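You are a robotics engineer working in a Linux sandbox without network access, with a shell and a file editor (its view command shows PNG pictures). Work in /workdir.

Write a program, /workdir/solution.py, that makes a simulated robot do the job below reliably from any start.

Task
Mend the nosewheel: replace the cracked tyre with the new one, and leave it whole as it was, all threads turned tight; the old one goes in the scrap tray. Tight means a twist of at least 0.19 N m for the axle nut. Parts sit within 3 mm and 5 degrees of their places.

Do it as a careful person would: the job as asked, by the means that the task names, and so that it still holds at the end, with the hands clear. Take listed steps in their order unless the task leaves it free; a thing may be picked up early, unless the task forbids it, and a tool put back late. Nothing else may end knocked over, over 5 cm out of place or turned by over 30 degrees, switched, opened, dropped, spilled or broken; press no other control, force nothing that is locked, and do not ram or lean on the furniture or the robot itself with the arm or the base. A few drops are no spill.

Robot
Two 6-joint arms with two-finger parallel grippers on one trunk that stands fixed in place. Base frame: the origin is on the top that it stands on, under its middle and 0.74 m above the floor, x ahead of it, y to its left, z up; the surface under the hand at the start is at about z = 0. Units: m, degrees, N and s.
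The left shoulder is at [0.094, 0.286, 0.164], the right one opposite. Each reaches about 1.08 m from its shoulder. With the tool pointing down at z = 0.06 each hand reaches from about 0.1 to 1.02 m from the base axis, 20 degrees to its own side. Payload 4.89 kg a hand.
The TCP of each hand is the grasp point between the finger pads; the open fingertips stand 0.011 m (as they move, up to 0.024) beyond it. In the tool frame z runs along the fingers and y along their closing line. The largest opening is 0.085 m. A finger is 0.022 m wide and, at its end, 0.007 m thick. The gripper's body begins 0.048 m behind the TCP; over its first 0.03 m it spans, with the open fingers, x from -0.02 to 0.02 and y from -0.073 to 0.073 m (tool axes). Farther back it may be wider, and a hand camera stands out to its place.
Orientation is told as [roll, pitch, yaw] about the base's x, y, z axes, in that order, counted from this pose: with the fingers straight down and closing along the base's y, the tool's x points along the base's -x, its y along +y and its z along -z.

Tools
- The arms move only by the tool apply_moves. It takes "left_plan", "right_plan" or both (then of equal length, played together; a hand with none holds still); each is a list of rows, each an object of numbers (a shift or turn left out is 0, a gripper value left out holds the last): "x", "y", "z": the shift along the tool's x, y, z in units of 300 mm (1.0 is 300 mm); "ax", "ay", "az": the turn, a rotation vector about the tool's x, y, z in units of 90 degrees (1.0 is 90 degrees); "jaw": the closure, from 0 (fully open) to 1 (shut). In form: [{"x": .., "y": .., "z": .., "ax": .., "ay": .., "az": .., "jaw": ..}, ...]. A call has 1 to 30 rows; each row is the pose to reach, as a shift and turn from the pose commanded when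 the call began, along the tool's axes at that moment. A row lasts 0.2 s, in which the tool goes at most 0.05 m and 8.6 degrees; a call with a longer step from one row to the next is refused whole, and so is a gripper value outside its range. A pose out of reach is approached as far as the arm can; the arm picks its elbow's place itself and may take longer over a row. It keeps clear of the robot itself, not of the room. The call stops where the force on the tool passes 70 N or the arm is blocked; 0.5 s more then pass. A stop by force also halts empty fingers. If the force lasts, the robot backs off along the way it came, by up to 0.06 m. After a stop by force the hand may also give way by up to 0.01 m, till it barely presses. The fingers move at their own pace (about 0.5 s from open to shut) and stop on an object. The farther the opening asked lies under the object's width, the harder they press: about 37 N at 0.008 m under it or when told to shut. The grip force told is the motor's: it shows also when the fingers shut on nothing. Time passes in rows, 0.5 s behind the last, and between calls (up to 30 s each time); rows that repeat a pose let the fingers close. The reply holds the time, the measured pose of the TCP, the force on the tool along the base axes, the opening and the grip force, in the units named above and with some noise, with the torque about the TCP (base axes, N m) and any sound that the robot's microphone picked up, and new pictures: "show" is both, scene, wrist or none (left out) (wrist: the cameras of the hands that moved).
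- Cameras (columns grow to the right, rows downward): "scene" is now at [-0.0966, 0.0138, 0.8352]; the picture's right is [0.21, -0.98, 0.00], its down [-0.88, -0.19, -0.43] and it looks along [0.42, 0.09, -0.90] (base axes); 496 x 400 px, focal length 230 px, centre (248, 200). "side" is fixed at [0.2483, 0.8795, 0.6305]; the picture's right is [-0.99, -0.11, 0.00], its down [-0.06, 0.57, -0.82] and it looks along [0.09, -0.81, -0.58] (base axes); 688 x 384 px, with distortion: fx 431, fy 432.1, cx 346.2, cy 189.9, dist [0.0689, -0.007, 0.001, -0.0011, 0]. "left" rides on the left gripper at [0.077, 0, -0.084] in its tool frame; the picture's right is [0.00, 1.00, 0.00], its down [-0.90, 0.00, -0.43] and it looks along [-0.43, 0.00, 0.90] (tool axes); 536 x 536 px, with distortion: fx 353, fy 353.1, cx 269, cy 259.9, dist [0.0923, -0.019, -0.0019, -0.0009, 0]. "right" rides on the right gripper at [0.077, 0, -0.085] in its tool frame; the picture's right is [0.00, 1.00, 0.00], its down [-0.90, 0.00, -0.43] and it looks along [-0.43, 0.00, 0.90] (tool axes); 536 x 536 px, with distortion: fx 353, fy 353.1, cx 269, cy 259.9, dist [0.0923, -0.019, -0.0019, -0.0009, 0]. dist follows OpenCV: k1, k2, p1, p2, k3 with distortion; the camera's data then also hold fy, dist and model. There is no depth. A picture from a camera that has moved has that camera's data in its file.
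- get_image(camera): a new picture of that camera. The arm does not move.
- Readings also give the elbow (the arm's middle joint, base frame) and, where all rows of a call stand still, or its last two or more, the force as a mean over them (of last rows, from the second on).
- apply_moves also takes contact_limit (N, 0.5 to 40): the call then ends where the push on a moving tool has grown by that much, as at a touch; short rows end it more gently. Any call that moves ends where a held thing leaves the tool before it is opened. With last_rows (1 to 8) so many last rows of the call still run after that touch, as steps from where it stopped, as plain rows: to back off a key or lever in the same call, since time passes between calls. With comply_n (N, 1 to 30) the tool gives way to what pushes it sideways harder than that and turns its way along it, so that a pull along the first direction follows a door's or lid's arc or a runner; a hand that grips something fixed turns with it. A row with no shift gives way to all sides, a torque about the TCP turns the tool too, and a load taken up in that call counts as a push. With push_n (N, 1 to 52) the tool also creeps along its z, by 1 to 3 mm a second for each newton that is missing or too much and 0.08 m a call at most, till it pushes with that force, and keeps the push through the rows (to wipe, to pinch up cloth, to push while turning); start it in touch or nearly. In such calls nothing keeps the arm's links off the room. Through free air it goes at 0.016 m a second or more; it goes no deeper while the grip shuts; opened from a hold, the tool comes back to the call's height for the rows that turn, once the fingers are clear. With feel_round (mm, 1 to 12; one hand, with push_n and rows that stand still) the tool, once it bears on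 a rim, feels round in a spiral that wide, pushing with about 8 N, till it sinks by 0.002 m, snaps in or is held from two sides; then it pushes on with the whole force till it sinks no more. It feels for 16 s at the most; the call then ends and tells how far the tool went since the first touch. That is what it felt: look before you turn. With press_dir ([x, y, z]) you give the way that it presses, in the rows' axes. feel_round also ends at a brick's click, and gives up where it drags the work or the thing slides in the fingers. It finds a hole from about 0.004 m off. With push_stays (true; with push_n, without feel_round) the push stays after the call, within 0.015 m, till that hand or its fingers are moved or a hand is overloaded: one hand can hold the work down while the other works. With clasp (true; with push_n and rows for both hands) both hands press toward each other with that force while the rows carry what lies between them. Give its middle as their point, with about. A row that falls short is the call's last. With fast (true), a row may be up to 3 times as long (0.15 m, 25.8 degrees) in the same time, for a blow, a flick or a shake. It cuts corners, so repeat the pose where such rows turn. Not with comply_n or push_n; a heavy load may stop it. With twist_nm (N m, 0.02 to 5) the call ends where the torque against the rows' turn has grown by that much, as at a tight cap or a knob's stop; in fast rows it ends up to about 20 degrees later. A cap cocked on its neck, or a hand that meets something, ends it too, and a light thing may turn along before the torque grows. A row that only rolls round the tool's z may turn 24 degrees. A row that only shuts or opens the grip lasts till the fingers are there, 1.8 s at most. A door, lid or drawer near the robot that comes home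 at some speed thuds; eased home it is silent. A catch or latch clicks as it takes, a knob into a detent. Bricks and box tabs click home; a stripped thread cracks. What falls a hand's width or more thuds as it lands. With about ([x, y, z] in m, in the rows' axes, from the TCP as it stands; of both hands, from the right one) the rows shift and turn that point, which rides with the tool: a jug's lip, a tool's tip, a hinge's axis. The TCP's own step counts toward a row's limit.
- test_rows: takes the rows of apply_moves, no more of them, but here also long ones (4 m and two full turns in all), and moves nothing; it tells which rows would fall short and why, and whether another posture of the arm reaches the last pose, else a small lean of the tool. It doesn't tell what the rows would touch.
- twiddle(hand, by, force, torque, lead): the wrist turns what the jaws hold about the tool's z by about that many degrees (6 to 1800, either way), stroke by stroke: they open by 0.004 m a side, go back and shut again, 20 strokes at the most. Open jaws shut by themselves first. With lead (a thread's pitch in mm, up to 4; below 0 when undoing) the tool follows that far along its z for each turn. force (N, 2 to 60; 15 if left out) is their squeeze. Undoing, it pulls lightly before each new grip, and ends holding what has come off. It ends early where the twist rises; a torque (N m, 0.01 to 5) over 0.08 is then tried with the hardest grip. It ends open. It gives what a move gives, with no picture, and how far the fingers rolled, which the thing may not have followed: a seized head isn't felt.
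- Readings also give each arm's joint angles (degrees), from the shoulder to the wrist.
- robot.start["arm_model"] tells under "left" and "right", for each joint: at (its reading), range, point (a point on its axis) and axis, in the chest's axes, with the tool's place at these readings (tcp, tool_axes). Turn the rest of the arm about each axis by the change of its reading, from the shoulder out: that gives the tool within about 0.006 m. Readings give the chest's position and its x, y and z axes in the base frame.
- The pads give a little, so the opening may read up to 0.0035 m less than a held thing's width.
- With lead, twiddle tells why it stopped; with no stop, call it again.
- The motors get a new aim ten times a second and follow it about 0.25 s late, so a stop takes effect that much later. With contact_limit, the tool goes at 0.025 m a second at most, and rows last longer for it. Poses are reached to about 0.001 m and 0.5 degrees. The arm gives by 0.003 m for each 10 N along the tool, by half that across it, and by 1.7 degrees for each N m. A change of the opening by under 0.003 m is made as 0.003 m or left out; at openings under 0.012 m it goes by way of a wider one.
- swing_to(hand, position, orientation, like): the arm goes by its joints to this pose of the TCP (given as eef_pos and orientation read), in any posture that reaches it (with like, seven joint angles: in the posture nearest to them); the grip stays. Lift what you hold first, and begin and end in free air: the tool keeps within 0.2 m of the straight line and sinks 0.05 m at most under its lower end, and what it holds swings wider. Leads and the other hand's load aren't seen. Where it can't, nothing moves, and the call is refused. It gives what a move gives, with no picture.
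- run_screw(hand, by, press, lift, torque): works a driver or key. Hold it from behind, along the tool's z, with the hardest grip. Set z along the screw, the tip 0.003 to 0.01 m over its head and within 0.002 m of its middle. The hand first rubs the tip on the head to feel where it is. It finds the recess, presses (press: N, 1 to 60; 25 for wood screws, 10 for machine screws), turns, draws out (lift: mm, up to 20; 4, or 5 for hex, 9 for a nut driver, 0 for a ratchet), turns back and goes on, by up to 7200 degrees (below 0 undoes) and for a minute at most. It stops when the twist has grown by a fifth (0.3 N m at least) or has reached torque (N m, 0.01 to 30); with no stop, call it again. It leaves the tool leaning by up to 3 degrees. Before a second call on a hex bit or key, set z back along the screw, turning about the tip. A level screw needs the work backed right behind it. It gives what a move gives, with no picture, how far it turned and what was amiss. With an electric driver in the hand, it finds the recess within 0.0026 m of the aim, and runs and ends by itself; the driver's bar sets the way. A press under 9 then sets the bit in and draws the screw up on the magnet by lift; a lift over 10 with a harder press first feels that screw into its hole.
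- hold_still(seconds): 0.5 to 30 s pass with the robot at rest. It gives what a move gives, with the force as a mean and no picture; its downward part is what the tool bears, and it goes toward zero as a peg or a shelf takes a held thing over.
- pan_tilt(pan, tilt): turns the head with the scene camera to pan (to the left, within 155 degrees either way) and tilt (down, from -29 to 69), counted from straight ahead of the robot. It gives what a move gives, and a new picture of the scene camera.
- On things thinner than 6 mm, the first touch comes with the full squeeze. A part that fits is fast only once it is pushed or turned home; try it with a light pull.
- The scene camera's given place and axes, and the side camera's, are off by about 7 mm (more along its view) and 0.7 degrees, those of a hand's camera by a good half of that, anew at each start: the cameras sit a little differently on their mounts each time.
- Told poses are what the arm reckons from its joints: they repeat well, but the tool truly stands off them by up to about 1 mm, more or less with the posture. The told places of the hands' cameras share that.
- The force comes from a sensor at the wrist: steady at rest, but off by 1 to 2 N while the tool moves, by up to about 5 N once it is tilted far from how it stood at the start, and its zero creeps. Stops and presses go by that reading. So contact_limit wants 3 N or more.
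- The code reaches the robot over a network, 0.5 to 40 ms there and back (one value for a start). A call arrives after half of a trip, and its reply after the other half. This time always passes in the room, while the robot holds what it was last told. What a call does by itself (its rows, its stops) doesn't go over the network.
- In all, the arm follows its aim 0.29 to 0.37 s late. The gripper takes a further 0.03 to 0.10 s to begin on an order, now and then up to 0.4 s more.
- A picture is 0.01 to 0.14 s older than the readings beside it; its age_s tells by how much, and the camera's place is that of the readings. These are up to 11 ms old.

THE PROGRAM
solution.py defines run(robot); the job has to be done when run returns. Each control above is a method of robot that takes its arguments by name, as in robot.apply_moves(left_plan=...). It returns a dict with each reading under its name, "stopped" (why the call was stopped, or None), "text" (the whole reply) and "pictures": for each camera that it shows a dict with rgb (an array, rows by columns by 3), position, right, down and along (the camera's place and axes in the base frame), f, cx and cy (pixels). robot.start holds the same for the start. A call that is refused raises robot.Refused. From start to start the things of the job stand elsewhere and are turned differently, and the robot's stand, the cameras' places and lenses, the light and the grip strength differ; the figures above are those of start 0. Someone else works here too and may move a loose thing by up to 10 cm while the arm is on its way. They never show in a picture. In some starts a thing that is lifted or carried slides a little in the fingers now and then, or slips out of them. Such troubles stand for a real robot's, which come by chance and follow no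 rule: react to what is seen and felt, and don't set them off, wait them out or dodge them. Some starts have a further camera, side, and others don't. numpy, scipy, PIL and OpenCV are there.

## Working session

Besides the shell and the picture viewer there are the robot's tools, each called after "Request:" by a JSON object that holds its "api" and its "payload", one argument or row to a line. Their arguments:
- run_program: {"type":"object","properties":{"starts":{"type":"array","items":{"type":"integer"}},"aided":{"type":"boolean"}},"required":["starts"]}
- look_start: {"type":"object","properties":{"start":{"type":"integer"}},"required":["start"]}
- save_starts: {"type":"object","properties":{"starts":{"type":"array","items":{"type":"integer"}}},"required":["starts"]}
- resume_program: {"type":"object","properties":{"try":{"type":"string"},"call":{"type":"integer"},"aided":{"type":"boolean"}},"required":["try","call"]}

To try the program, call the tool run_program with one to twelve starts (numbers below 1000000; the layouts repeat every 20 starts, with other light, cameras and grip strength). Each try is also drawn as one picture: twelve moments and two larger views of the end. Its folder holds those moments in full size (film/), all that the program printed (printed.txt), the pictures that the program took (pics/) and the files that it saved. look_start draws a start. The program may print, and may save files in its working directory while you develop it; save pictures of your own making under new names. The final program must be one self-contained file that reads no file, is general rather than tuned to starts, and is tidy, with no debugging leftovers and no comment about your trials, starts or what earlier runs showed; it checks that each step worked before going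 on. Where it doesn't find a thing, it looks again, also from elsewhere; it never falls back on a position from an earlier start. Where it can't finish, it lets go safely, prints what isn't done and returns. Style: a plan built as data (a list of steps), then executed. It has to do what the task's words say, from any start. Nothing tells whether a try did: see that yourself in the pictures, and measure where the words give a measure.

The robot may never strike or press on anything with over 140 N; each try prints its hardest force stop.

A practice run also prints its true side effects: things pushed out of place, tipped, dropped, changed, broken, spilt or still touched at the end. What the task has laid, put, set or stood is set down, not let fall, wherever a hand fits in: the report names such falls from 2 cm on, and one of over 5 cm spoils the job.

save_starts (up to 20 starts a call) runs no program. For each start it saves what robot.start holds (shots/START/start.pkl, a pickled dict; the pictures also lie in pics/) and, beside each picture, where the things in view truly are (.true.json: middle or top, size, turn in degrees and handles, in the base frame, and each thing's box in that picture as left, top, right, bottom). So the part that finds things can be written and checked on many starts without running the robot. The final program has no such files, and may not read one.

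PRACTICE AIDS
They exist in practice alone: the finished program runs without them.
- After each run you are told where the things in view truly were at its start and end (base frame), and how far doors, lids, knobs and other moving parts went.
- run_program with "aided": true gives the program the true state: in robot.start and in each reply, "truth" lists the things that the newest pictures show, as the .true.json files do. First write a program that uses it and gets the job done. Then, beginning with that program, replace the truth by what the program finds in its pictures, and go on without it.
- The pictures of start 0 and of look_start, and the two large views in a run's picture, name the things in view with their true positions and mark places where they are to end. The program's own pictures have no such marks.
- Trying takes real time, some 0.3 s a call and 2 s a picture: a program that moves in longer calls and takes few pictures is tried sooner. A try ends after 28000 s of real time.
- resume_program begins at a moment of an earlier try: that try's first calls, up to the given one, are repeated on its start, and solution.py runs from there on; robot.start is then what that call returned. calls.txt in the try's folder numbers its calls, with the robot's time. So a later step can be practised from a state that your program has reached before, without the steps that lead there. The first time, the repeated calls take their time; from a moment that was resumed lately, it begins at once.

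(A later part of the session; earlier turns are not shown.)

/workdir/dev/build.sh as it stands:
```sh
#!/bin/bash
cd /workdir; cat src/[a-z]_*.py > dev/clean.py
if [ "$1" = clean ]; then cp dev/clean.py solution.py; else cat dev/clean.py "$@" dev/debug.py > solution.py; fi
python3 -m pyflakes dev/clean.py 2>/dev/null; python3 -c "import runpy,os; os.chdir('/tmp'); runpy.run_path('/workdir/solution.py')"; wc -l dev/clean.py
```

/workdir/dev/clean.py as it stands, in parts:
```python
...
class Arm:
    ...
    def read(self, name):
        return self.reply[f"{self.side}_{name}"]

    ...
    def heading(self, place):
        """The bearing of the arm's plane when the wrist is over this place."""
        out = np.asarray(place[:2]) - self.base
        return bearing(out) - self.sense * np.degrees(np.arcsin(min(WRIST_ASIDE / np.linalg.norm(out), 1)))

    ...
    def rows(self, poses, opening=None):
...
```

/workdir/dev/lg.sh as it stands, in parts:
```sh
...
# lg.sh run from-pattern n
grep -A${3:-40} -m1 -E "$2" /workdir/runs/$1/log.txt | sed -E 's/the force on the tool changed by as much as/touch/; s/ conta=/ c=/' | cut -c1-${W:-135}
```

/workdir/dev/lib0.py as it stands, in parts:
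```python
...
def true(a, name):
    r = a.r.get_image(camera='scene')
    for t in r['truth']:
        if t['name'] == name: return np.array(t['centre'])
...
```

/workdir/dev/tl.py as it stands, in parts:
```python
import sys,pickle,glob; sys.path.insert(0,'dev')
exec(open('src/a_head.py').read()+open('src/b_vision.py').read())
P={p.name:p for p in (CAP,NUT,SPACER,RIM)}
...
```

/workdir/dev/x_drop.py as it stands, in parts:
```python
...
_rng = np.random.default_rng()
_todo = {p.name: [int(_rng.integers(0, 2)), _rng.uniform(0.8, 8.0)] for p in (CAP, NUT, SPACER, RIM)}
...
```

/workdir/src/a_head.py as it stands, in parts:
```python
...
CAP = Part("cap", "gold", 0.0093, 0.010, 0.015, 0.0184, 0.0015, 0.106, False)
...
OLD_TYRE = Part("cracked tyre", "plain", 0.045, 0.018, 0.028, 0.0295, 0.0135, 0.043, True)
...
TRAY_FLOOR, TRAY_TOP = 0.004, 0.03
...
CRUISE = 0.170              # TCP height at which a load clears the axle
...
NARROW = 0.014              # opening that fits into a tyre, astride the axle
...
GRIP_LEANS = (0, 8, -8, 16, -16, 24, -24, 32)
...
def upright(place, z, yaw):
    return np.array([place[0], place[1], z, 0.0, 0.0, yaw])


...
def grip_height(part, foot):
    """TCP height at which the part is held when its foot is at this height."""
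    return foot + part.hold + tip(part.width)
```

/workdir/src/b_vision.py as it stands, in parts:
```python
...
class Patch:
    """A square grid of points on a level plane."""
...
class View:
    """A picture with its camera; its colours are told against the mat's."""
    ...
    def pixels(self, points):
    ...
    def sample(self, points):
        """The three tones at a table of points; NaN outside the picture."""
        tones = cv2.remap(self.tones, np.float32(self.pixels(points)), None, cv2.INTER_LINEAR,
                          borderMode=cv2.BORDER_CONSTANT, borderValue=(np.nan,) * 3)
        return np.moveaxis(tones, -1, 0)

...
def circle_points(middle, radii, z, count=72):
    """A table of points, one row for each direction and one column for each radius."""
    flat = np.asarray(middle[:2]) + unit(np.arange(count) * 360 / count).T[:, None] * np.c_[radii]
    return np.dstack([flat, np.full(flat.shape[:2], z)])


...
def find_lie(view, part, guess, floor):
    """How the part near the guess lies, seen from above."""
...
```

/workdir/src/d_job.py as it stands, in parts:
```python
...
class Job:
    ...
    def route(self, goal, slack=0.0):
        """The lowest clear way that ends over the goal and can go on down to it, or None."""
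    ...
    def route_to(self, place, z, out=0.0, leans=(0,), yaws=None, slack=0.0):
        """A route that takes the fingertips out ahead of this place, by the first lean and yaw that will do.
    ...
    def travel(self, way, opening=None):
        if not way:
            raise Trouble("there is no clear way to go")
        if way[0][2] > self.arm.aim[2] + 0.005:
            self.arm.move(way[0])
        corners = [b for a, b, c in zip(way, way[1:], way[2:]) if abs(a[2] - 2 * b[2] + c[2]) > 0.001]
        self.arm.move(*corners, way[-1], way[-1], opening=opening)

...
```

```bash
cd /workdir; python3 - <<'EOF'
import pickle,glob,json
for k in range(20):
    f=glob.glob(f'shots/{k}/pics/*scene*.true.json') or glob.glob(f'shots/{k}/*scene*.true.json')
    if not f: print(k,'none'); continue
    T=json.load(open(f[0])); T=T if isinstance(T,list) else T.get('things',T)
    print(k,[(t['name'],[round(x,2) for x in (t.get('centre') or t.get('middle') or t.get('top'))[:2]]) for t in T if t['name'] in('cracked tyre','tyre')])
EOF
cat > dev/x_reach.py <<'EOF'


def _reach(self):
    arm = self.arm
    arm.load, arm.gap = OLD_TYRE, NARROW
    self.travel(self.route(upright(self.hub, CRUISE, arm.heading(self.hub))))
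    for x in (0.17, 0.22, 0.27, 0.32):
        row = []
        for y in (-0.47, -0.42, -0.37, -0.32, -0.27, -0.22):
            way = self.route_to(np.array([x, y]), grip_height(OLD_TYRE, TRAY_FLOOR) - 0.005, leans=GRIP_LEANS)
            row.append('%5s' % (round(way[-1][4]) if way else '-'))
        print('tray x', x, *row)
    arm.load = None
Job._reach = _reach
PLAN = PLAN[:4] + [('test', Job._reach)]
EOF
dev/build.sh dev/x_reach.py
```

```text
0 [('tyre', [0.32, 0.38]), ('cracked tyre', [0.24, 0.18])]
1 [('tyre', [0.26, 0.4]), ('cracked tyre', [0.24, 0.18])]
2 [('tyre', [0.16, 0.2]), ('cracked tyre', [0.24, -0.02])]
3 [('tyre', [0.37, 0.22]), ('cracked tyre', [0.24, 0.23])]
4 [('tyre', [0.29, 0.19]), ('cracked tyre', [0.19, 0.13])]
5 [('tyre', [0.11, 0.26]), ('cracked tyre', [0.24, 0.23])]
6 [('tyre', [0.21, 0.33]), ('cracked tyre', [0.24, 0.18])]
7 [('tyre', [0.18, 0.29]), ('cracked tyre', [0.24, 0.08])]
8 [('tyre', [0.28, 0.34]), ('cracked tyre', [0.24, 0.18])]
9 [('tyre', [0.37, 0.41]), ('cracked tyre', [0.19, 0.23])]
10 [('tyre', [0.48, 0.29]), ('cracked tyre', [0.24, 0.18])]
11 [('tyre', [0.35, 0.26]), ('cracked tyre', [0.24, 0.08])]
12 [('tyre', [0.14, 0.27]), ('cracked tyre', [0.14, 0.13])]
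13 [('tyre', [0.35, 0.26]), ('cracked tyre', [0.24, 0.18])]
14 [('tyre', [0.18, 0.27]), ('cracked tyre', [0.14, 0.13])]
15 [('tyre', [0.27, 0.38]), ('cracked tyre', [0.24, 0.18])]
16 [('tyre', [0.24, 0.1]), ('cracked tyre', [0.14, 0.23])]
17 [('tyre', [0.21, 0.46]), ('cracked tyre', [0.24, 0.23])]
18 [('tyre', [0.23, 0.24]), ('cracked tyre', [0.19, 0.08])]
19 [('tyre', [0.29, 0.35]), ('cracked tyre', [0.19, 0.23])]
1132 dev/clean.py
```

Request:
{"api": "run_program", "payload": {
  "starts": [2],
  "aided": true
}}

```text
start 2: the program ran to its end; ended at 32 s after 434 calls; force stops 0; side effects: none; picture: runs/026_start2/film.png
truly, at the start (base frame, m): tyre middle [0.156, 0.201, 0.014], turned -95.0 degrees; outer rim middle [0.24, -0.02, 0.07], turned -90.0 degrees; axle nut middle [0.24, -0.02, 0.099], turned -90.0 degrees; axle cap middle [0.24, -0.02, 0.113], turned -90.0 degrees; cracked tyre middle [0.24, -0.02, 0.057], turned -90.0 degrees; scrap tray top [0.27, -0.37, 0.004], turned -90.0 degrees; leaflet middle [0.569, -0.19, 0.133], turned -79.0 degrees; scrap tray middle [0.27, -0.37, 0.015], turned -90.0 degrees
truly, at the end (base frame, m): tyre middle [0.156, 0.201, 0.014], turned -95.0 degrees; outer rim middle [0.24, -0.02, 0.07], turned -90.0 degrees; axle nut middle [0.24, -0.02, 0.099], turned -90.0 degrees; axle cap middle [0.24, -0.02, 0.113], turned -90.0 degrees; cracked tyre middle [0.24, -0.02, 0.057], turned -90.0 degrees; scrap tray top [0.27, -0.37, 0.004], turned -90.0 degrees; leaflet middle [0.569, -0.19, 0.133], turned -79.0 degrees
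tray x 0.17     -     -     -    24    16     8
tray x 0.22    16    16    16    16     8     0
tray x 0.27     8     8     8     8     0     0
tray x 0.32     0     0     0     0     0     0
The nosewheel is mended.
```

```bash
cd /workdir; cat > dev/x_lean.py <<'EOF'


_todo.pop(OLD_TYRE.name, None)
_route_to = Job.route_to
_forced = int(_rng.choice([16, 24]))
def _leaned(self, place, z, *a, **k):
    if self.arm.load is OLD_TYRE and place is self.tray:
        k['leans'] = [_forced] + list(GRIP_LEANS); print('tray lean', _forced)
    return _route_to(self, place, z, *a, **k)
Job.route_to = _leaned
EOF
dev/build.sh dev/x_drop.py dev/x_lean.py
```

```text
1132 dev/clean.py
```

Request:
{"api": "run_program", "payload": {
  "starts": [66,68,70,71,73,75,77,78,82,92,94,96],
  "aided": true
}}

```text
start 66: the program ran to its end; ended at 813 s after 550 calls; force stops 0; side effects: none; picture: runs/027_start66/film.png
truly, at the start (base frame, m): tyre middle [0.215, 0.325, 0.014], turned 142.0 degrees; outer rim middle [0.24, 0.18, 0.07], turned -90.0 degrees; axle spacer middle [0.24, 0.18, 0.089], turned -90.0 degrees; axle nut middle [0.24, 0.18, 0.099], turned -90.0 degrees; axle cap middle [0.24, 0.18, 0.113], turned -90.0 degrees; cracked tyre middle [0.24, 0.18, 0.057], turned -90.0 degrees; scrap tray top [0.27, -0.17, 0.004], turned -90.0 degrees; leaflet middle [0.538, 0.014, 0.133], turned -93.0 degrees; duct tape middle [0.69, 0.63, 0.024], turned -78.0 degrees; scrap tray middle [0.27, -0.17, 0.015], turned -90.0 degrees
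truly, at the end (base frame, m): tyre middle [0.24, 0.18, 0.057], turned 135.0 degrees; outer rim middle [0.24, 0.18, 0.07], turned -155.0 degrees; axle spacer middle [0.24, 0.18, 0.089], turned -52.0 degrees; axle nut middle [0.24, 0.18, 0.099], turned -26.0 degrees; axle cap middle [0.24, 0.18, 0.113], turned -97.0 degrees; cracked tyre middle [0.272, -0.172, 0.018], turned -96.0 degrees; scrap tray top [0.277, -0.167, 0.004], turned -90.0 degrees; scrap tray middle [0.277, -0.167, 0.015], turned -90.0 degrees
While trying to lift the spacer off: stopped in row 1 (right hand): the held thing left the tool; the commanded pose is now the measured one.
While trying to lift the spacer off: stopped in row 3 (right hand): the held thing left the tool; the commanded pose is now the measured one.
While trying to lift the spacer off: DROP.
While trying to lift the outer rim off: DROP.
While trying to lift the outer rim off: stopped in row 1 (right hand): the held thing left the tool; the commanded pose is now the measured one.
tray lean 16
While trying to screw the nut on tight: DROP.
While trying to press the cap on: DROP.
The nosewheel is mended.

start 68: the program ran to its end; ended at 727 s after 513 calls; force stops 0; side effects: none; picture: runs/027_start68/film.png
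truly, at the start (base frame, m): tyre middle [0.276, 0.341, 0.014], turned 62.0 degrees; outer rim middle [0.24, 0.18, 0.07], turned -90.0 degrees; axle spacer middle [0.24, 0.18, 0.089], turned -90.0 degrees; axle nut middle [0.24, 0.18, 0.099], turned -90.0 degrees; axle cap middle [0.24, 0.18, 0.113], turned -90.0 degrees; cracked tyre middle [0.24, 0.18, 0.057], turned -90.0 degrees; scrap tray top [0.27, -0.17, 0.004], turned -90.0 degrees; leaflet middle [0.519, -0.007, 0.133], turned -77.0 degrees; duct tape middle [0.69, 0.63, 0.024], turned -78.0 degrees; scrap tray middle [0.27, -0.17, 0.015], turned -90.0 degrees
truly, at the end (base frame, m): tyre middle [0.24, 0.18, 0.057], turned 60.0 degrees; outer rim middle [0.24, 0.18, 0.07], turned -45.0 degrees; axle spacer middle [0.24, 0.18, 0.089], turned -179.0 degrees; axle nut middle [0.24, 0.18, 0.099], turned -70.0 degrees; axle cap middle [0.24, 0.18, 0.113], turned -106.0 degrees; cracked tyre middle [0.267, -0.172, 0.018], turned -109.0 degrees; scrap tray top [0.256, -0.17, 0.004], turned -90.0 degrees; scrap tray middle [0.256, -0.17, 0.015], turned -90.0 degrees
While trying to pull the cap off: DROP.
tray lean 24
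While trying to fit the new tyre: DROP.
While trying to fit the outer rim: DROP.
While trying to fit the spacer: the fingers did not close on the spacer.
While trying to fit the spacer: DROP.
While trying to screw the nut on tight: DROP.
The nosewheel is mended.

start 70: the program ran to its end; ended at 530 s after 434 calls; force stops 0; side effects: none; picture: runs/027_start70/film.png
truly, at the start (base frame, m): tyre middle [0.477, 0.29, 0.014], turned 143.0 degrees; outer rim middle [0.24, 0.18, 0.07], turned -90.0 degrees; axle spacer middle [0.24, 0.18, 0.089], turned -90.0 degrees; axle nut middle [0.24, 0.18, 0.099], turned -90.0 degrees; axle cap middle [0.24, 0.18, 0.113], turned -90.0 degrees; cracked tyre middle [0.24, 0.18, 0.057], turned -90.0 degrees; scrap tray top [0.27, -0.17, 0.004], turned -90.0 degrees; leaflet middle [0.526, -0.025, 0.133], turned -75.0 degrees; scrap tray middle [0.27, -0.17, 0.015], turned -90.0 degrees; duct tape middle [0.69, 0.63, 0.024], turned -78.0 degrees
truly, at the end (base frame, m): tyre middle [0.477, 0.29, 0.014], turned 143.0 degrees; outer rim middle [0.24, 0.18, 0.07], turned -90.0 degrees; axle spacer middle [0.24, 0.18, 0.089], turned -90.0 degrees; axle nut middle [0.24, 0.18, 0.099], turned -90.0 degrees; axle cap middle [0.532, 0.172, 0.012], turned 19.0 degrees; cracked tyre middle [0.24, 0.18, 0.057], turned -90.0 degrees; scrap tray top [0.27, -0.17, 0.004], turned -90.0 degrees; scrap tray middle [0.27, -0.17, 0.015], turned -90.0 degrees
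While trying to pull the cap off: DROP.
While trying to pull the cap off: the cap is not in sight.
While trying to pull the cap off: the cap is not in sight.
While trying to pull the cap off: the cap is not in sight.
While trying to pull the cap off: the cap is not in sight.
While trying to pull the cap off: the cap is not in sight.
Not done: pull the cap off; unscrew the nut; lift the spacer off; lift the outer rim off; put the cracked tyre into the tray; fit the new tyre; fit the outer rim; fit the spacer; screw the nut on tight; press the cap on

start 71: the program ran to its end; ended at 759 s after 497 calls; force stops 0; side effects: none; picture: runs/027_start71/film.png
truly, at the start (base frame, m): tyre middle [0.353, 0.258, 0.014], turned 9.0 degrees; outer rim middle [0.24, 0.08, 0.07], turned -90.0 degrees; axle nut middle [0.24, 0.08, 0.099], turned -90.0 degrees; axle cap middle [0.24, 0.08, 0.113], turned -90.0 degrees; cracked tyre middle [0.24, 0.08, 0.057], turned -90.0 degrees; scrap tray top [0.27, -0.27, 0.004], turned -90.0 degrees; leaflet middle [0.534, -0.094, 0.133], turned -96.0 degrees; scrap tray middle [0.27, -0.27, 0.015], turned -90.0 degrees
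truly, at the end (base frame, m): tyre middle [0.24, 0.081, 0.057], turned 8.0 degrees; outer rim middle [0.24, 0.08, 0.07], turned 166.0 degrees; axle spacer middle [0.24, 0.08, 0.089], turned -126.0 degrees; axle nut middle [0.24, 0.08, 0.099], turned -25.0 degrees; axle cap middle [0.24, 0.08, 0.113], turned -82.0 degrees; cracked tyre middle [0.271, -0.268, 0.018], turned -97.0 degrees; scrap tray top [0.27, -0.259, 0.004], turned -90.0 degrees; scrap tray middle [0.27, -0.259, 0.015], turned -90.0 degrees; leaflet middle [0.534, -0.094, 0.133], turned -96.0 degrees
While trying to pull the cap off: DROP.
While trying to unscrew the nut: DROP.
While trying to lift the spacer off: DROP.
tray lean 24
While trying to fit the outer rim: DROP.
While trying to press the cap on: the cap does not go down the axle.
The nosewheel is mended.

start 73: the program ran to its end; ended at 780 s after 512 calls; force stops 0; side effects: none; picture: runs/027_start73/film.png
truly, at the start (base frame, m): tyre middle [0.35, 0.258, 0.014], turned -32.0 degrees; outer rim middle [0.24, 0.18, 0.07], turned -90.0 degrees; axle nut middle [0.24, 0.18, 0.099], turned -90.0 degrees; axle cap middle [0.24, 0.18, 0.113], turned -90.0 degrees; cracked tyre middle [0.24, 0.18, 0.057], turned -90.0 degrees; scrap tray top [0.27, -0.17, 0.004], turned -90.0 degrees; leaflet middle [0.546, 0.124, 0.133], turned -89.0 degrees; duct tape middle [0.69, 0.63, 0.024], turned -78.0 degrees
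truly, at the end (base frame, m): tyre middle [0.24, 0.18, 0.057], turned -27.0 degrees; outer rim middle [0.24, 0.18, 0.07], turned -65.0 degrees; axle nut middle [0.24, 0.18, 0.099], turned -13.0 degrees; axle cap middle [0.24, 0.18, 0.113], turned -64.0 degrees; cracked tyre middle [0.273, -0.171, 0.018], turned -95.0 degrees; scrap tray top [0.277, -0.167, 0.004], turned -90.0 degrees; scrap tray middle [0.277, -0.167, 0.015], turned -90.0 degrees
While trying to unscrew the nut: DROP.
While trying to lift the outer rim off: DROP.
tray lean 16
While trying to fit the outer rim: the fingers did not close on the outer rim.
While trying to fit the spacer: DROP.
While trying to press the cap on: DROP.
The nosewheel is mended.

start 75: the program ran to its end; ended at 618 s after 432 calls; force stops 0; side effects: none; picture: runs/027_start75/film.png
truly, at the start (base frame, m): tyre middle [0.274, 0.384, 0.014], turned 25.0 degrees; outer rim middle [0.24, 0.18, 0.07], turned -90.0 degrees; axle nut middle [0.24, 0.18, 0.099], turned -90.0 degrees; axle cap middle [0.24, 0.18, 0.113], turned -90.0 degrees; cracked tyre middle [0.24, 0.18, 0.057], turned -90.0 degrees; scrap tray top [0.27, -0.17, 0.004], turned -90.0 degrees; leaflet middle [0.561, 0.046, 0.133], turned -93.0 degrees; duct tape middle [0.69, 0.63, 0.024], turned -78.0 degrees
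truly, at the end (base frame, m): tyre middle [0.24, 0.18, 0.057], turned 22.0 degrees; outer rim middle [0.24, 0.18, 0.071], turned -120.0 degrees; axle nut middle [0.166, 0.394, 0.014], turned 165.0 degrees; axle cap middle [0.335, 0.245, 0.008], turned -97.0 degrees; cracked tyre middle [0.271, -0.17, 0.018], turned -111.0 degrees; scrap tray top [0.268, -0.17, 0.004], turned -90.0 degrees; scrap tray middle [0.268, -0.17, 0.015], turned -90.0 degrees
While trying to pull the cap off: DROP.
While trying to lift the spacer off: DROP.
While trying to lift the outer rim off: DROP.
tray lean 24
While trying to fit the new tyre: DROP.
While trying to screw the nut on tight: DROP.
While trying to screw the nut on tight: the fingers met something above the nut.
While trying to screw the nut on tight: the hand has no room to take the nut.
While trying to screw the nut on tight: the hand has no room to take the nut.
While trying to screw the nut on tight: the hand has no room to take the nut.
While trying to screw the nut on tight: the hand has no room to take the nut.
Not done: screw the nut on tight; press the cap on

start 77: the program ran to its end; ended at 805 s after 530 calls; force stops 0; side effects: none; picture: runs/027_start77/film.png
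truly, at the start (base frame, m): tyre middle [0.214, 0.463, 0.014], turned -74.0 degrees; outer rim middle [0.24, 0.23, 0.07], turned -90.0 degrees; axle spacer middle [0.24, 0.23, 0.089], turned -90.0 degrees; axle nut middle [0.24, 0.23, 0.099], turned -90.0 degrees; axle cap middle [0.24, 0.23, 0.113], turned -90.0 degrees; cracked tyre middle [0.24, 0.23, 0.057], turned -90.0 degrees; scrap tray top [0.27, -0.12, 0.004], turned -90.0 degrees; duct tape middle [0.69, 0.68, 0.024], turned -78.0 degrees; leaflet middle [0.505, 0.193, 0.133], turned -106.0 degrees; scrap tray middle [0.27, -0.12, 0.015], turned -90.0 degrees
truly, at the end (base frame, m): tyre middle [0.24, 0.23, 0.057], turned -70.0 degrees; outer rim middle [0.24, 0.23, 0.07], turned -69.0 degrees; axle nut middle [0.24, 0.23, 0.099], turned -18.0 degrees; axle cap middle [0.24, 0.23, 0.113], turned 107.0 degrees; cracked tyre middle [0.27, -0.121, 0.018], turned -89.0 degrees; scrap tray top [0.276, -0.121, 0.004], turned -90.0 degrees; scrap tray middle [0.276, -0.121, 0.015], turned -90.0 degrees
While trying to pull the cap off: DROP.
While trying to unscrew the nut: DROP.
While trying to unscrew the nut: the fingers did not close on the nut.
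tray lean 16
While trying to fit the outer rim: DROP.
While trying to fit the spacer: DROP.
The nosewheel is mended.

start 78: the program ran to its end; ended at 619 s after 440 calls; force stops 0; side effects: none; picture: runs/027_start78/film.png
truly, at the start (base frame, m): tyre middle [0.226, 0.245, 0.014], turned 68.0 degrees; outer rim middle [0.19, 0.08, 0.07], turned -90.0 degrees; axle nut middle [0.19, 0.08, 0.099], turned -90.0 degrees; axle cap middle [0.19, 0.08, 0.113], turned -90.0 degrees; cracked tyre middle [0.19, 0.08, 0.057], turned -90.0 degrees; scrap tray top [0.22, -0.27, 0.004], turned -90.0 degrees; leaflet middle [0.468, 0.099, 0.133], turned -110.0 degrees; stubby screwdriver middle [0.64, -0.56, 0.017], turned -110.0 degrees
truly, at the end (base frame, m): inner rim middle [0.19, 0.08, 0.049], turned -90.0 degrees; tyre middle [0.19, 0.08, 0.057], turned 64.0 degrees; outer rim middle [0.283, 0.145, 0.014], turned -43.0 degrees; axle spacer middle [0.269, -0.005, 0.005], turned -59.0 degrees; axle nut middle [0.304, 0.09, 0.005], turned 96.0 degrees; axle cap middle [0.359, 0.163, 0.008], turned 11.0 degrees; cracked tyre middle [0.221, -0.27, 0.018], turned -87.0 degrees; scrap tray top [0.234, -0.268, 0.004], turned -90.0 degrees; scrap tray middle [0.234, -0.268, 0.015], turned -90.0 degrees
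While trying to pull the cap off: DROP.
While trying to unscrew the nut: DROP.
tray lean 24
While trying to fit the outer rim: DROP.
While trying to fit the outer rim: the outer rim is not in sight.
While trying to fit the outer rim: the outer rim is not in sight.
While trying to fit the outer rim: the outer rim is not in sight.
While trying to fit the outer rim: the outer rim is not in sight.
While trying to fit the outer rim: the outer rim is not in sight.
Not done: fit the outer rim; fit the spacer; screw the nut on tight; press the cap on

start 82: the program ran to its end; ended at 708 s after 492 calls; force stops 0; side effects: none; picture: runs/027_start82/film.png
truly, at the start (base frame, m): tyre middle [0.156, 0.201, 0.014], turned -95.0 degrees; outer rim middle [0.24, -0.02, 0.07], turned -90.0 degrees; axle nut middle [0.24, -0.02, 0.099], turned -90.0 degrees; axle cap middle [0.24, -0.02, 0.113], turned -90.0 degrees; cracked tyre middle [0.24, -0.02, 0.057], turned -90.0 degrees; scrap tray top [0.27, -0.37, 0.004], turned -90.0 degrees; leaflet middle [0.569, -0.19, 0.133], turned -79.0 degrees; scrap tray middle [0.27, -0.37, 0.015], turned -90.0 degrees; stubby screwdriver middle [0.69, -0.66, 0.017], turned -110.0 degrees
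truly, at the end (base frame, m): tyre middle [0.24, -0.02, 0.057], turned -101.0 degrees; outer rim middle [0.24, -0.02, 0.07], turned -77.0 degrees; axle nut middle [0.24, -0.02, 0.099], turned -67.0 degrees; axle cap middle [0.24, -0.02, 0.113], turned -96.0 degrees; cracked tyre middle [0.27, -0.37, 0.018], turned -150.0 degrees; scrap tray top [0.272, -0.361, 0.004], turned -90.0 degrees; leaflet middle [0.569, -0.19, 0.133], turned -79.0 degrees
While trying to unscrew the nut: DROP.
While trying to lift the outer rim off: DROP.
tray lean 16
While trying to fit the new tyre: DROP.
While trying to fit the spacer: DROP.
While trying to press the cap on: DROP.
The nosewheel is mended.

start 92: the program ran to its end; ended at 809 s after 535 calls; force stops 0; side effects: none; picture: runs/027_start92/film.png
truly, at the start (base frame, m): tyre middle [0.141, 0.267, 0.014], turned 50.0 degrees; outer rim middle [0.14, 0.13, 0.07], turned -90.0 degrees; axle nut middle [0.14, 0.13, 0.099], turned -90.0 degrees; axle cap middle [0.14, 0.13, 0.113], turned -90.0 degrees; cracked tyre middle [0.14, 0.13, 0.057], turned -90.0 degrees; scrap tray top [0.17, -0.22, 0.004], turned -90.0 degrees; leaflet middle [0.451, 0.125, 0.133], turned -93.0 degrees
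truly, at the end (base frame, m): tyre middle [0.14, 0.13, 0.057], turned 46.0 degrees; outer rim middle [0.14, 0.13, 0.07], turned -90.0 degrees; axle nut middle [0.14, 0.13, 0.099], turned 13.0 degrees; axle cap middle [0.14, 0.13, 0.113], turned -134.0 degrees; cracked tyre middle [0.176, -0.22, 0.018], turned -27.0 degrees; scrap tray top [0.178, -0.224, 0.004], turned -90.0 degrees
While trying to pull the cap off: DROP.
While trying to unscrew the nut: DROP.
tray lean 16
While trying to fit the new tyre: DROP.
While trying to fit the outer rim: DROP.
While trying to fit the spacer: DROP.
The nosewheel is mended.

start 94: the program ran to its end; ended at 859 s after 590 calls; force stops 0; side effects: none; picture: runs/027_start94/film.png
truly, at the start (base frame, m): tyre middle [0.179, 0.266, 0.014], turned -2.0 degrees; outer rim middle [0.14, 0.13, 0.07], turned -90.0 degrees; axle spacer middle [0.14, 0.13, 0.089], turned -90.0 degrees; axle nut middle [0.14, 0.13, 0.099], turned -90.0 degrees; axle cap middle [0.14, 0.13, 0.113], turned -90.0 degrees; cracked tyre middle [0.14, 0.13, 0.057], turned -90.0 degrees; scrap tray top [0.17, -0.22, 0.004], turned -90.0 degrees; leaflet middle [0.46, 0.075, 0.133], turned -83.0 degrees; duct tape middle [0.59, 0.58, 0.024], turned -78.0 degrees
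truly, at the end (base frame, m): tyre middle [0.14, 0.13, 0.057], turned -3.0 degrees; outer rim middle [0.14, 0.13, 0.07], turned -53.0 degrees; axle spacer middle [0.14, 0.13, 0.089], turned -117.0 degrees; axle nut middle [0.14, 0.13, 0.099], turned 12.0 degrees; axle cap middle [0.14, 0.13, 0.113], turned 48.0 degrees; cracked tyre middle [0.173, -0.221, 0.018], turned -26.0 degrees; scrap tray top [0.177, -0.224, 0.004], turned -90.0 degrees
While trying to pull the cap off: DROP.
While trying to pull the cap off: the fingers did not close on the cap.
While trying to unscrew the nut: DROP.
While trying to unscrew the nut: stopped in row 2 (right hand): the held thing left the tool; the commanded pose is now the measured one.
While trying to lift the spacer off: DROP.
While trying to lift the outer rim off: DROP.
tray lean 16
While trying to screw the nut on tight: stopped in row 3 (right hand): the held thing left the tool; the commanded pose is now the measured one.
The nosewheel is mended.

start 96: the program ran to its end; ended at 931 s after 624 calls; force stops 0; side effects: none; picture: runs/027_start96/film.png
truly, at the start (base frame, m): tyre middle [0.243, 0.104, 0.014], turned -54.0 degrees; outer rim middle [0.14, 0.23, 0.07], turned -90.0 degrees; axle nut middle [0.14, 0.23, 0.099], turned -90.0 degrees; axle cap middle [0.14, 0.23, 0.113], turned -90.0 degrees; cracked tyre middle [0.14, 0.23, 0.057], turned -90.0 degrees; scrap tray top [0.17, -0.12, 0.004], turned -90.0 degrees; leaflet middle [0.453, 0.142, 0.133], turned -85.0 degrees; scrap tray middle [0.17, -0.12, 0.015], turned -90.0 degrees
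truly, at the end (base frame, m): tyre middle [0.14, 0.23, 0.057], turned -55.0 degrees; outer rim middle [0.14, 0.23, 0.071], turned -166.0 degrees; axle nut middle [0.14, 0.23, 0.099], turned -37.0 degrees; axle cap middle [0.334, 0.258, 0.009], turned -30.0 degrees; cracked tyre middle [0.169, -0.114, 0.018], turned -130.0 degrees; scrap tray top [0.161, -0.111, 0.004], turned -90.0 degrees
While trying to unscrew the nut: stopped in row 3 (right hand): the held thing left the tool; the commanded pose is now the measured one.
While trying to unscrew the nut: DROP.
While trying to lift the spacer off: DROP.
While trying to lift the outer rim off: DROP.
tray lean 24
While trying to press the cap on: DROP.
While trying to press the cap on: the cap is not down in its place.
While trying to press the cap on: the hand has no room to take the cap.
While trying to press the cap on: the hand has no room to take the cap.
While trying to press the cap on: the hand has no room to take the cap.
While trying to press the cap on: the hand has no room to take the cap.
Not done: press the cap on
```

```bash
cd /workdir; F='s/(cracked tyre|tyre|outer rim|inner rim|axle nut|axle spacer|scrap tray)\[[^]]*\]t[0-9]+ ?//g; s/the force on the tool changed by as much as/touch/'; awk '/=== DROP cap/{f=1} f' runs/027_start96/log.txt | grep -vE "^<(examine|locate)|^>(examine|find_lie|locate|pick_up|fetch)|test" | sed -E "$F" | cut -c1-150 | head -90
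```

```text
=== DROP cap 2.6 [178. 229. 170.]
   #511 r t781.0 p[177.9 229.1 170.2] o[-0.1 0.1 118.3] F[0.7 0.3 0.1] Mz-0.01 w0.0 g32   
!thread_on DROP
!fit DROP
>free_hand 
   #512 r t782.1 p[177.9 229.1 170.1] o[-0.1 0.1 118.3] F[0.9 0.3 0.0] Mz-0.01 w34.7 g0   
>fit  cap
>foot_on_axle  cap
>feel_top  cap
   #514 r t783.2 p[139.8 228.9 170.3] o[-0.1 0.1 116.1] F[0.8 0.4 0.0] Mz-0.02 w0.0 g31   
   #515 r t784.6 p[139.9 229.7 152.1] o[-0.1 0.1 116.1] F[0.2 0.0 0.4] Mz0.01 w0.0 g31 conta=5  
   #516 r t789.0 p[140.0 229.0 137.1] o[-0.1 0.1 116.1] F[0.0 0.3 0.2] Mz0.0 w0.0 g31 conta=3 STOP  touch  
   #517 r t790.0 p[140.0 229.0 137.1] o[-0.1 0.1 116.1] F[0.2 0.0 2.5] Mz0.0 w0.0 g31 conta=3  
   #518 r t791.3 p[140.1 228.8 161.1] o[-0.1 0.1 116.1] F[0.1 0.2 -0.4] Mz-0.04 w0.0 g31   
   #519 r t792.2 p[139.9 229.2 170.3] o[-0.1 0.1 116.1] F[-0.1 0.3 -0.1] Mz-0.02 w0.0 g32   
<feel_top -0.0069
   #521 r t793.5 p[147.7 299.8 170.0] o[0.2 -0.2 112.9] F[0.5 -0.1 -0.3] Mz-0.02 w0.0 g31   
   #522 PIC 31 axle cap[298 210 9]t124 
   #524 r t795.3 p[179.7 225.9 300.1] o[0.2 -0.3 112.9] F[0.2 0.6 0.2] Mz-0.03 w0.0 g31   
   #525 PIC 32 axle cap[298 210 9]t124 
   #527 r t797.2 p[261.6 278.2 169.2] o[0.1 0.1 117.6] F[0.2 -0.5 0.4] Mz0.0 w0.0 g31   
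   #528 PIC 33 axle cap[298 210 9]t124 
<find_lie ([296.6 208.4],0.0000,up,None)
>way_to_grip   cap ([296.6 208.4],0.0000,up,None)
<way_to_grip (cap,([261.9 278.2 170.0],[267.7 266.6 170.0],[273.5 254.9 170.0],[279.3 243.3 170.0]))
>seize  cap 0.0000 ([261.9 278.2 170.0],[267.7 266.6 170.0],[273.5 254.9 170.0],[279.3 243.3 170.0])
   #530 r t798.6 p[296.1 207.7 169.6] o[0.1 0.0 117.7] F[0.2 0.4 -0.1] Mz-0.01 w34.7 g0   
   #531 r t803.3 p[296.5 208.0 70.4] o[0.1 -0.1 117.7] F[0.6 0.5 0.4] Mz0.0 w34.7 g0 conta=7  
   #532 r t805.8 p[296.8 208.3 25.5] o[0.1 -0.1 117.7] F[0.4 0.1 0.7] Mz0.01 w34.7 g0 conta=7  
   #533 r t806.9 p[296.8 208.3 25.5] o[0.1 -0.1 117.7] F[0.2 0.2 0.8] Mz0.0 w20.4 g39   
   #534 r t808.1 p[296.6 208.2 50.5] o[0.0 -0.1 117.7] F[0.5 0.3 -0.4] Mz-0.02 w20.4 g39   
   #535 r t809.4 p[296.6 208.7 170.0] o[0.1 -0.1 117.7] F[0.2 0.3 -0.3] Mz-0.03 w20.4 g39   
>thread_on  cap
   #537 r t811.1 p[140.2 229.3 169.5] o[0.3 0.0 116.0] F[1.0 0.1 0.5] Mz-0.02 w20.4 g39   
   #538 r t812.9 p[140.3 229.2 144.8] o[0.3 0.0 116.0] F[0.6 0.3 0.5] Mz0.0 w20.4 g39 conta=5  
   #539 r t814.8 p[140.0 229.4 139.3] o[0.3 0.0 116.0] F[0.2 0.9 0.7] Mz0.01 w20.4 g39 conta=4 STOP  touch  
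   #540 r t816.0 p[140.0 229.4 139.3] o[0.3 0.0 116.0] F[0.4 1.0 0.7] Mz0.01 w20.4 g39 conta=4 STOP  touch  
   #541 r t831.2 p[141.2 241.3 132.5] o[0.3 -0.1 115.5] F[0.8 0.9 0.5] Mz-0.02 w20.4 g38 push_=6 feel_=4 STOP  it sank and bears again, or is held fro
   #542 r t832.6 p[141.2 241.8 132.0] o[0.3 -0.1 115.5] F[0.8 1.1 0.4] Mz-0.02 w20.4 g39 conta=4 STOP  touch  
   #543 r t833.8 p[141.2 241.9 131.9] o[0.3 -0.1 115.5] F[0.7 1.0 0.2] Mz-0.02 w20.4 g39 conta=4 STOP  touch  
   #544 r t834.9 p[141.5 241.1 132.0] o[0.3 -0.1 115.5] F[0.7 0.4 -0.1] Mz-0.01 w34.7 g0   
   #545 r t836.2 p[141.6 240.9 157.4] o[0.3 -0.1 115.5] F[0.2 0.3 -0.6] Mz-0.04 w34.7 g0   
   #546 r t837.0 p[141.5 240.8 170.0] o[0.3 -0.1 115.5] F[0.2 0.2 -0.1] Mz-0.04 w34.7 g0   
>press_cap 
   #548 r t838.1 p[140.4 228.9 169.8] o[-0.2 0.0 116.0] F[0.5 0.5 -0.1] Mz0.0 w0.0 g32   
   #549 r t841.6 p[140.0 229.5 142.2] o[-0.2 0.0 116.0] F[0.3 0.0 0.2] Mz0.01 w0.0 g31 conta=5  
   #550 r t842.4 p[140.0 229.3 141.0] o[-0.2 0.0 116.0] F[0.5 0.3 0.4] Mz0.01 w0.0 g31   
   #551 r t843.3 p[139.9 229.2 139.3] o[-0.2 0.0 116.0] F[0.8 0.3 0.5] Mz0.0 w0.0 g31   
   #552 r t844.2 p[139.9 229.5 138.0] o[-0.2 0.0 116.0] F[0.7 0.3 0.4] Mz-0.01 w0.0 g32   
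   #553 r t845.0 p[140.0 229.5 136.9] o[-0.2 0.0 116.0] F[0.7 0.1 2.4] Mz-0.01 w0.0 g31   
   #554 r t845.9 p[140.0 229.5 136.9] o[-0.2 0.0 116.0] F[0.3 -0.9 5.3] Mz0.0 w0.0 g31   
   #555 r t846.8 p[140.0 229.5 136.9] o[-0.2 0.0 116.0] F[0.3 -1.5 7.7] Mz0.0 w0.0 g31   
   #556 r t847.6 p[140.0 229.5 136.8] o[-0.2 0.0 116.0] F[-0.2 -2.7 12.0] Mz-0.02 w0.0 g31   
   #557 r t848.5 p[140.0 229.5 136.8] o[-0.2 0.0 116.0] F[-0.3 -3.3 14.3] Mz0.0 w0.0 g31   
   #558 r t849.4 p[140.0 229.5 136.8] o[-0.3 0.0 116.0] F[-0.9 -4.7 18.6] Mz-0.01 w0.0 g32   
   #559 r t850.2 p[140.0 229.5 136.8] o[-0.3 0.0 116.0] F[-1.1 -5.3 20.9] Mz-0.01 w0.0 g32   
   #560 r t851.1 p[140.0 229.4 136.8] o[-0.3 -0.1 116.0] F[-1.3 -6.6 25.4] Mz0.0 w0.0 g32   
   #561 r t852.0 p[140.0 229.4 136.8] o[-0.3 -0.1 116.0] F[-1.5 -7.3 27.6] Mz0.0 w0.0 g31   
   #562 r t852.8 p[140.0 229.4 136.8] o[-0.3 -0.1 116.0] F[-1.9 -8.5 31.7] Mz-0.01 w0.0 g32   
   #563 r t853.7 p[140.0 229.4 136.8] o[-0.4 -0.1 116.0] F[-2.1 -9.1 34.0] Mz-0.01 w0.0 g31   
   #564 r t854.5 p[139.9 229.4 136.8] o[-0.4 -0.1 116.0] F[-2.5 -10.5 38.4] Mz-0.02 w0.0 g31   
   #565 r t855.4 p[139.9 229.4 136.8] o[-0.4 -0.1 116.0] F[-2.6 -10.9 40.7] Mz-0.01 w0.0 g32   
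   #566 r t856.7 p[139.8 229.2 142.7] o[-0.2 0.0 116.0] F[-0.1 0.2 -0.2] Mz-0.02 w0.0 g31   
   #567 r t857.5 p[140.0 229.5 170.2] o[-0.2 0.0 116.0] F[0.5 0.1 -0.5] Mz-0.02 w0.0 g31   
>foot_on_axle  cap
>feel_top  cap
   #569 r t858.6 p[140.0 229.5 169.9] o[-0.2 0.0 116.0] F[0.7 0.2 -0.1] Mz-0.02 w0.0 g31   
   #570 r t860.1 p[139.6 229.0 152.3] o[-0.2 0.0 116.0] F[0.5 0.4 0.4] Mz0.0 w0.0 g31 conta=5  
   #571 r t864.2 p[139.5 229.0 137.1] o[-0.2 0.0 116.0] F[0.6 0.2 3.2] Mz0.01 w0.0 g32 conta=3  
   #572 r t865.4 p[139.7 229.0 161.1] o[-0.2 0.0 116.0] F[0.3 0.4 -0.2] Mz-0.02 w0.0 g31   
   #573 r t866.3 p[139.7 228.9 170.5] o[-0.2 0.0 116.0] F[1.0 0.5 -0.5] Mz-0.03 w0.0 g31   
<feel_top -0.0069
!fit the cap is not down in its place
>free_hand 
   #574 r t867.8 p[139.7 228.9 170.5] o[-0.2 0.0 116.0] F[0.8 0.3 -0.5] Mz-0.03 w34.7 g0   
>fit  cap
>foot_on_axle  cap
>feel_top  cap
   #576 r t869.2 p[139.7 228.9 170.5] o[-0.2 0.0 116.0] F[0.8 0.3 -0.5] Mz-0.03 w0.0 g31   
   #577 r t870.7 p[139.3 229.2 151.8] o[-0.2 0.0 116.0] F[0.5 -0.2 0.6] Mz0.01 w0.0 g31 conta=5  
   #578 r t874.8 p[139.4 229.3 136.9] o[-0.2 0.0 116.0] F[0.3 0.3 0.9] Mz0.0 w0.0 g31 conta=3 STOP  touch  
   #579 r t875.7 p[139.4 229.3 136.9] o[-0.2 0.0 116.0] F[0.1 0.0 3.1] Mz0.0 w0.0 g32 conta=3  
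   #580 r t876.9 p[139.5 229.0 161.2] o[-0.2 0.0 116.0] F[0.3 0.4 -0.3] Mz-0.03 w0.0 g32   
   #581 r t877.8 p[139.5 229.2 170.3] o[-0.2 0.0 116.0] F[0.5 0.3 -0.8] Mz-0.02 w0.0 g31   
<feel_top -0.0071
   #583 r t881.7 p[299.4 -220.1 439.5] o[0.1 -0.1 0.3] F[0.6 0.3 0.2] Mz-0.02 w0.0 g31   
   #584 PIC 34 axle cap[334 258 9]t90 
   #586 r t884.6 p[269.6 -0.1 439.8] o[0.0 -0.1 -0.2] F[0.7 -0.4 -0.2] Mz-0.01 w0.0 g32   
   #587 PIC 35 axle cap[334 258 9]t90 
   #589 r t887.9 p[388.1 200.8 170.0] o[0.1 -0.1 -47.7] F[0.3 0.2 0.1] Mz0.0 w0.0 g31   
```

```bash
cd /workdir; F='s/(cracked tyre|tyre|outer rim|inner rim|axle nut|axle spacer|scrap tray)\[[^]]*\]t[0-9]+ ?//g; s/the force on the tool changed by as much as/touch/'; grep -B24 "^!thread_on the cap" runs/027_start71/log.txt | grep -vE "^<(examine|locate)|^>(examine|find_lie|locate|pick_up|fetch)|test" | sed -E "$F" | cut -c1-260; echo; awk '/=== DROP nut/{f=1} f' runs/027_start75/log.txt | grep -E "PIC|^<find_lie|^!seize|^<way|STOP" | sed -E 's/(cracked tyre|tyre|outer rim|inner rim|axle cap|axle spacer|scrap tray)\[[^]]*\]t[0-9]+ ?//g' | cut -c1-130 | head -14;  grep "^>set_down" -A3 runs/027_start78/log.txt | grep "w[0-9.]* g0" | cut -c1-60
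```

```text
   #423 r t656.5 p[255.9 270.3 170.1] o[0.2 -0.1 77.2] F[-0.8 0.6 -0.7] Mz-0.03 w12.5 g0   
   #424 PIC 21 axle cap[240 195 8]t0 
<find_lie ([240.4 195.3],0.0000,up,None)
>way_to_grip   cap ([240.4 195.3],0.0000,up,None)
<way_to_grip (cap,([257.7 269.9 170.0],[254.8 257.5 170.0],[252.0 245.1 170.0],[249.1 232.6 170.0]))
>seize  cap 0.0000 ([257.7 269.9 170.0],[254.8 257.5 170.0],[252.0 245.1 170.0],[249.1 232.6 170.0])
   #426 r t657.9 p[239.4 194.9 169.9] o[0.1 0.0 62.1] F[-0.3 1.3 -0.3] Mz-0.01 w34.3 g0   
   #427 r t662.5 p[239.5 195.8 70.8] o[0.0 0.1 62.2] F[-0.7 0.3 0.4] Mz-0.01 w34.3 g0 conta=7  
   #428 r t665.0 p[239.4 196.0 26.3] o[0.0 0.1 62.2] F[-0.8 0.0 -0.4] Mz-0.01 w34.3 g0 conta=7  
   #429 r t666.1 p[239.4 196.0 26.3] o[0.0 0.1 62.2] F[-0.5 0.1 0.1] Mz-0.02 w18.7 g37   
   #430 r t667.3 p[240.2 195.6 50.9] o[0.1 0.1 62.2] F[-0.7 0.8 -0.9] Mz-0.06 w18.7 g37   
   #431 r t668.6 p[239.5 195.2 170.4] o[0.0 0.1 62.2] F[-0.6 1.0 -1.1] Mz-0.04 w18.7 g37   
>thread_on  cap
   #433 r t670.1 p[241.3 80.0 170.1] o[0.0 0.2 56.1] F[-0.7 1.3 -0.6] Mz-0.04 w18.0 g36   
   #434 r t671.8 p[240.9 80.1 145.5] o[0.0 0.1 56.1] F[-0.7 0.1 0.0] Mz0.0 w18.0 g37 conta=5  
   #435 r t673.2 p[240.9 80.2 142.0] o[0.0 0.2 56.1] F[-1.2 1.0 0.3] Mz-0.02 w18.0 g37 conta=4 STOP  touch  
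   #436 r t674.4 p[240.7 80.2 141.5] o[0.0 0.2 56.1] F[-0.9 0.8 -0.1] Mz-0.02 w18.0 g37 conta=4 STOP  touch  
   #437 r t679.2 p[239.4 79.3 136.9] o[-0.2 -0.7 56.0] F[0.4 2.2 -0.2] Mz-0.03 w18.0 g37 push_=6 feel_=4 STOP  it sank and bears again, or is held from two the right tool went since the first touch: [-0.001, -0.0008, 0.0002]
   #438 r t680.4 p[239.5 79.4 136.9] o[-0.1 -0.6 56.0] F[-0.3 1.2 0.3] Mz-0.03 w18.0 g37 conta=4 STOP  touch  
   #439 r t681.5 p[239.5 79.5 136.9] o[-0.1 -0.6 56.0] F[-0.2 1.2 0.6] Mz-0.03 w18.0 g37 conta=4 STOP  touch  
!thread_on the cap does not go down the axle

   #365 PIC 24 axle nut[166 394 14]t90 
   #368 PIC 25 axle nut[166 394 14]t90 
   #371 PIC 26 axle nut[166 394 14]t90 
<find_lie ([166.7 393.1],0.0000,aside,251.8962)
<way_to_grip (nut,([244.7 398.9 220.0],[239.1 398.3 220.0],[233.5 397.7 220.0],[227.9 397.1 220.0]))
!seize the fingers met something above the nut
   #390 PIC 27 axle nut[166 394 14]t90 
<find_lie ([166.7 393.5],0.0000,aside,259.3803)
   #402 PIC 28 axle nut[166 394 14]t90 
<find_lie ([166.8 393.5],0.0000,aside,257.4710)
   #414 PIC 29 axle nut[166 394 14]t90 
<find_lie ([166.8 393.5],0.0000,aside,259.3150)
   #426 PIC 30 axle nut[166 394 14]t90 
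<find_lie ([166.7 393.4],0.0000,aside,254.0543)
   #215 r t334.3 p[226.2 -269.3 77.2] o[-0.2 24.1 5.2] F[0.2
   #216 r t338.4 p[225.9 -269.5 53.6] o[-0.2 24.1 5.2] F[-0.
   #217 r t339.6 p[225.9 -269.5 52.7] o[-0.2 24.1 5.2] F[0.2
```

```bash
cd /workdir; cat > /tmp/caps.py <<'EOF'
import glob,json,re,sys,os
from PIL import Image
exec(open('src/a_head.py').read()+open('src/b_vision.py').read())
tiles=[];rows=[]
for run in sorted(glob.glob('runs/02[2347]_*')):
    L=open(run+'/log.txt').read().split('\n'); pics=sorted(glob.glob(run+'/pics/*_right.png'), key=lambda f:int(os.path.basename(f).split('_')[0]))[1:]
    n=0; last=None; scenes=0
    allp=sorted([f for f in glob.glob(run+'/pics/*.png') if not os.path.basename(f).startswith('000')], key=lambda f:int(os.path.basename(f).split('_')[0]))
    seen=set()
    for i,l in enumerate(L):
        m=re.search(r'PIC (\d+)',l)
        if m: n=int(m[1]); last=l
        m=re.match(r'>find_lie +cap \[(\S+) (\S+)\]',l)
        if m and n<=len(allp):
            f=allp[n-1]; d=json.load(open(f[:-3]+'json')); d['rgb']=np.array(Image.open(f).convert('RGB')); v=View(d)
            t=re.search(r'axle cap\[\S+ \S+ (\S+)\]t(\d+)',last); tilt=int(t[2]) if t else -1
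            if t and int(t[1])>30: continue
            g=np.array([float(m[1]),float(m[2])])/1e3
            lie=find_lie(v,CAP,g,0.0)
            key=(tilt,tuple(np.round(lie.place*200)))
            if key in seen: continue
            seen.add(key)
            light=v.sample(circle_points(lie.place,np.arange(0.0005,0.0071,0.0005),CAP.height))[2]
            rows.append((tilt,lie.facing,round(float(np.median(light)-np.percentile(light,3)),2),run[5:]))
            if tilt>0 or len([1 for r in rows if r[0]<=0])<5:
                P=Patch(lie.place,0.016,0.012,0.0002); px=np.float32(v.pixels(P.points))
                im=cv2.remap(d['rgb'],px,None,cv2.INTER_CUBIC); cv2.putText(im,f'{tilt} {lie.facing}',(2,14),0,0.5,(255,255,255)); tiles.append(im)
up=[r[2] for r in rows if r[0]<=0]; print('upright',len(up),min(up),max(up),set(r[1] for r in rows if r[0]<=0))
for r in sorted(rows): 
    if r[0]>0: print(r)
tiles+= [0*tiles[0]]*(-len(tiles)%8)
Image.fromarray(np.vstack([np.hstack(tiles[i:i+8]) for i in range(0,len(tiles),8)])).save('m1.png')
EOF
python3 /tmp/caps.py
```

```text
upright 54 0.1 0.8 {'unclear', 'up'}
(90, 'aside', 0.16, '024_start65')
(90, 'aside', 0.17, '024_start62')
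(90, 'aside', 0.18, '024_start62')
(90, 'aside', 0.19, '022_start56')
(90, 'aside', 0.27, '024_start65')
(90, 'aside', 0.29, '027_start92')
(90, 'aside', 0.35, '027_start96')
(90, 'unclear', 1.09, '024_start65')
(90, 'up', 0.24, '024_start62')
(124, 'up', 0.76, '027_start96')
(163, 'down', 1.11, '022_start40')
(163, 'down', 1.64, '027_start94')
(163, 'unclear', 1.01, '024_start65')
(180, 'down', 1.25, '027_start94')
```

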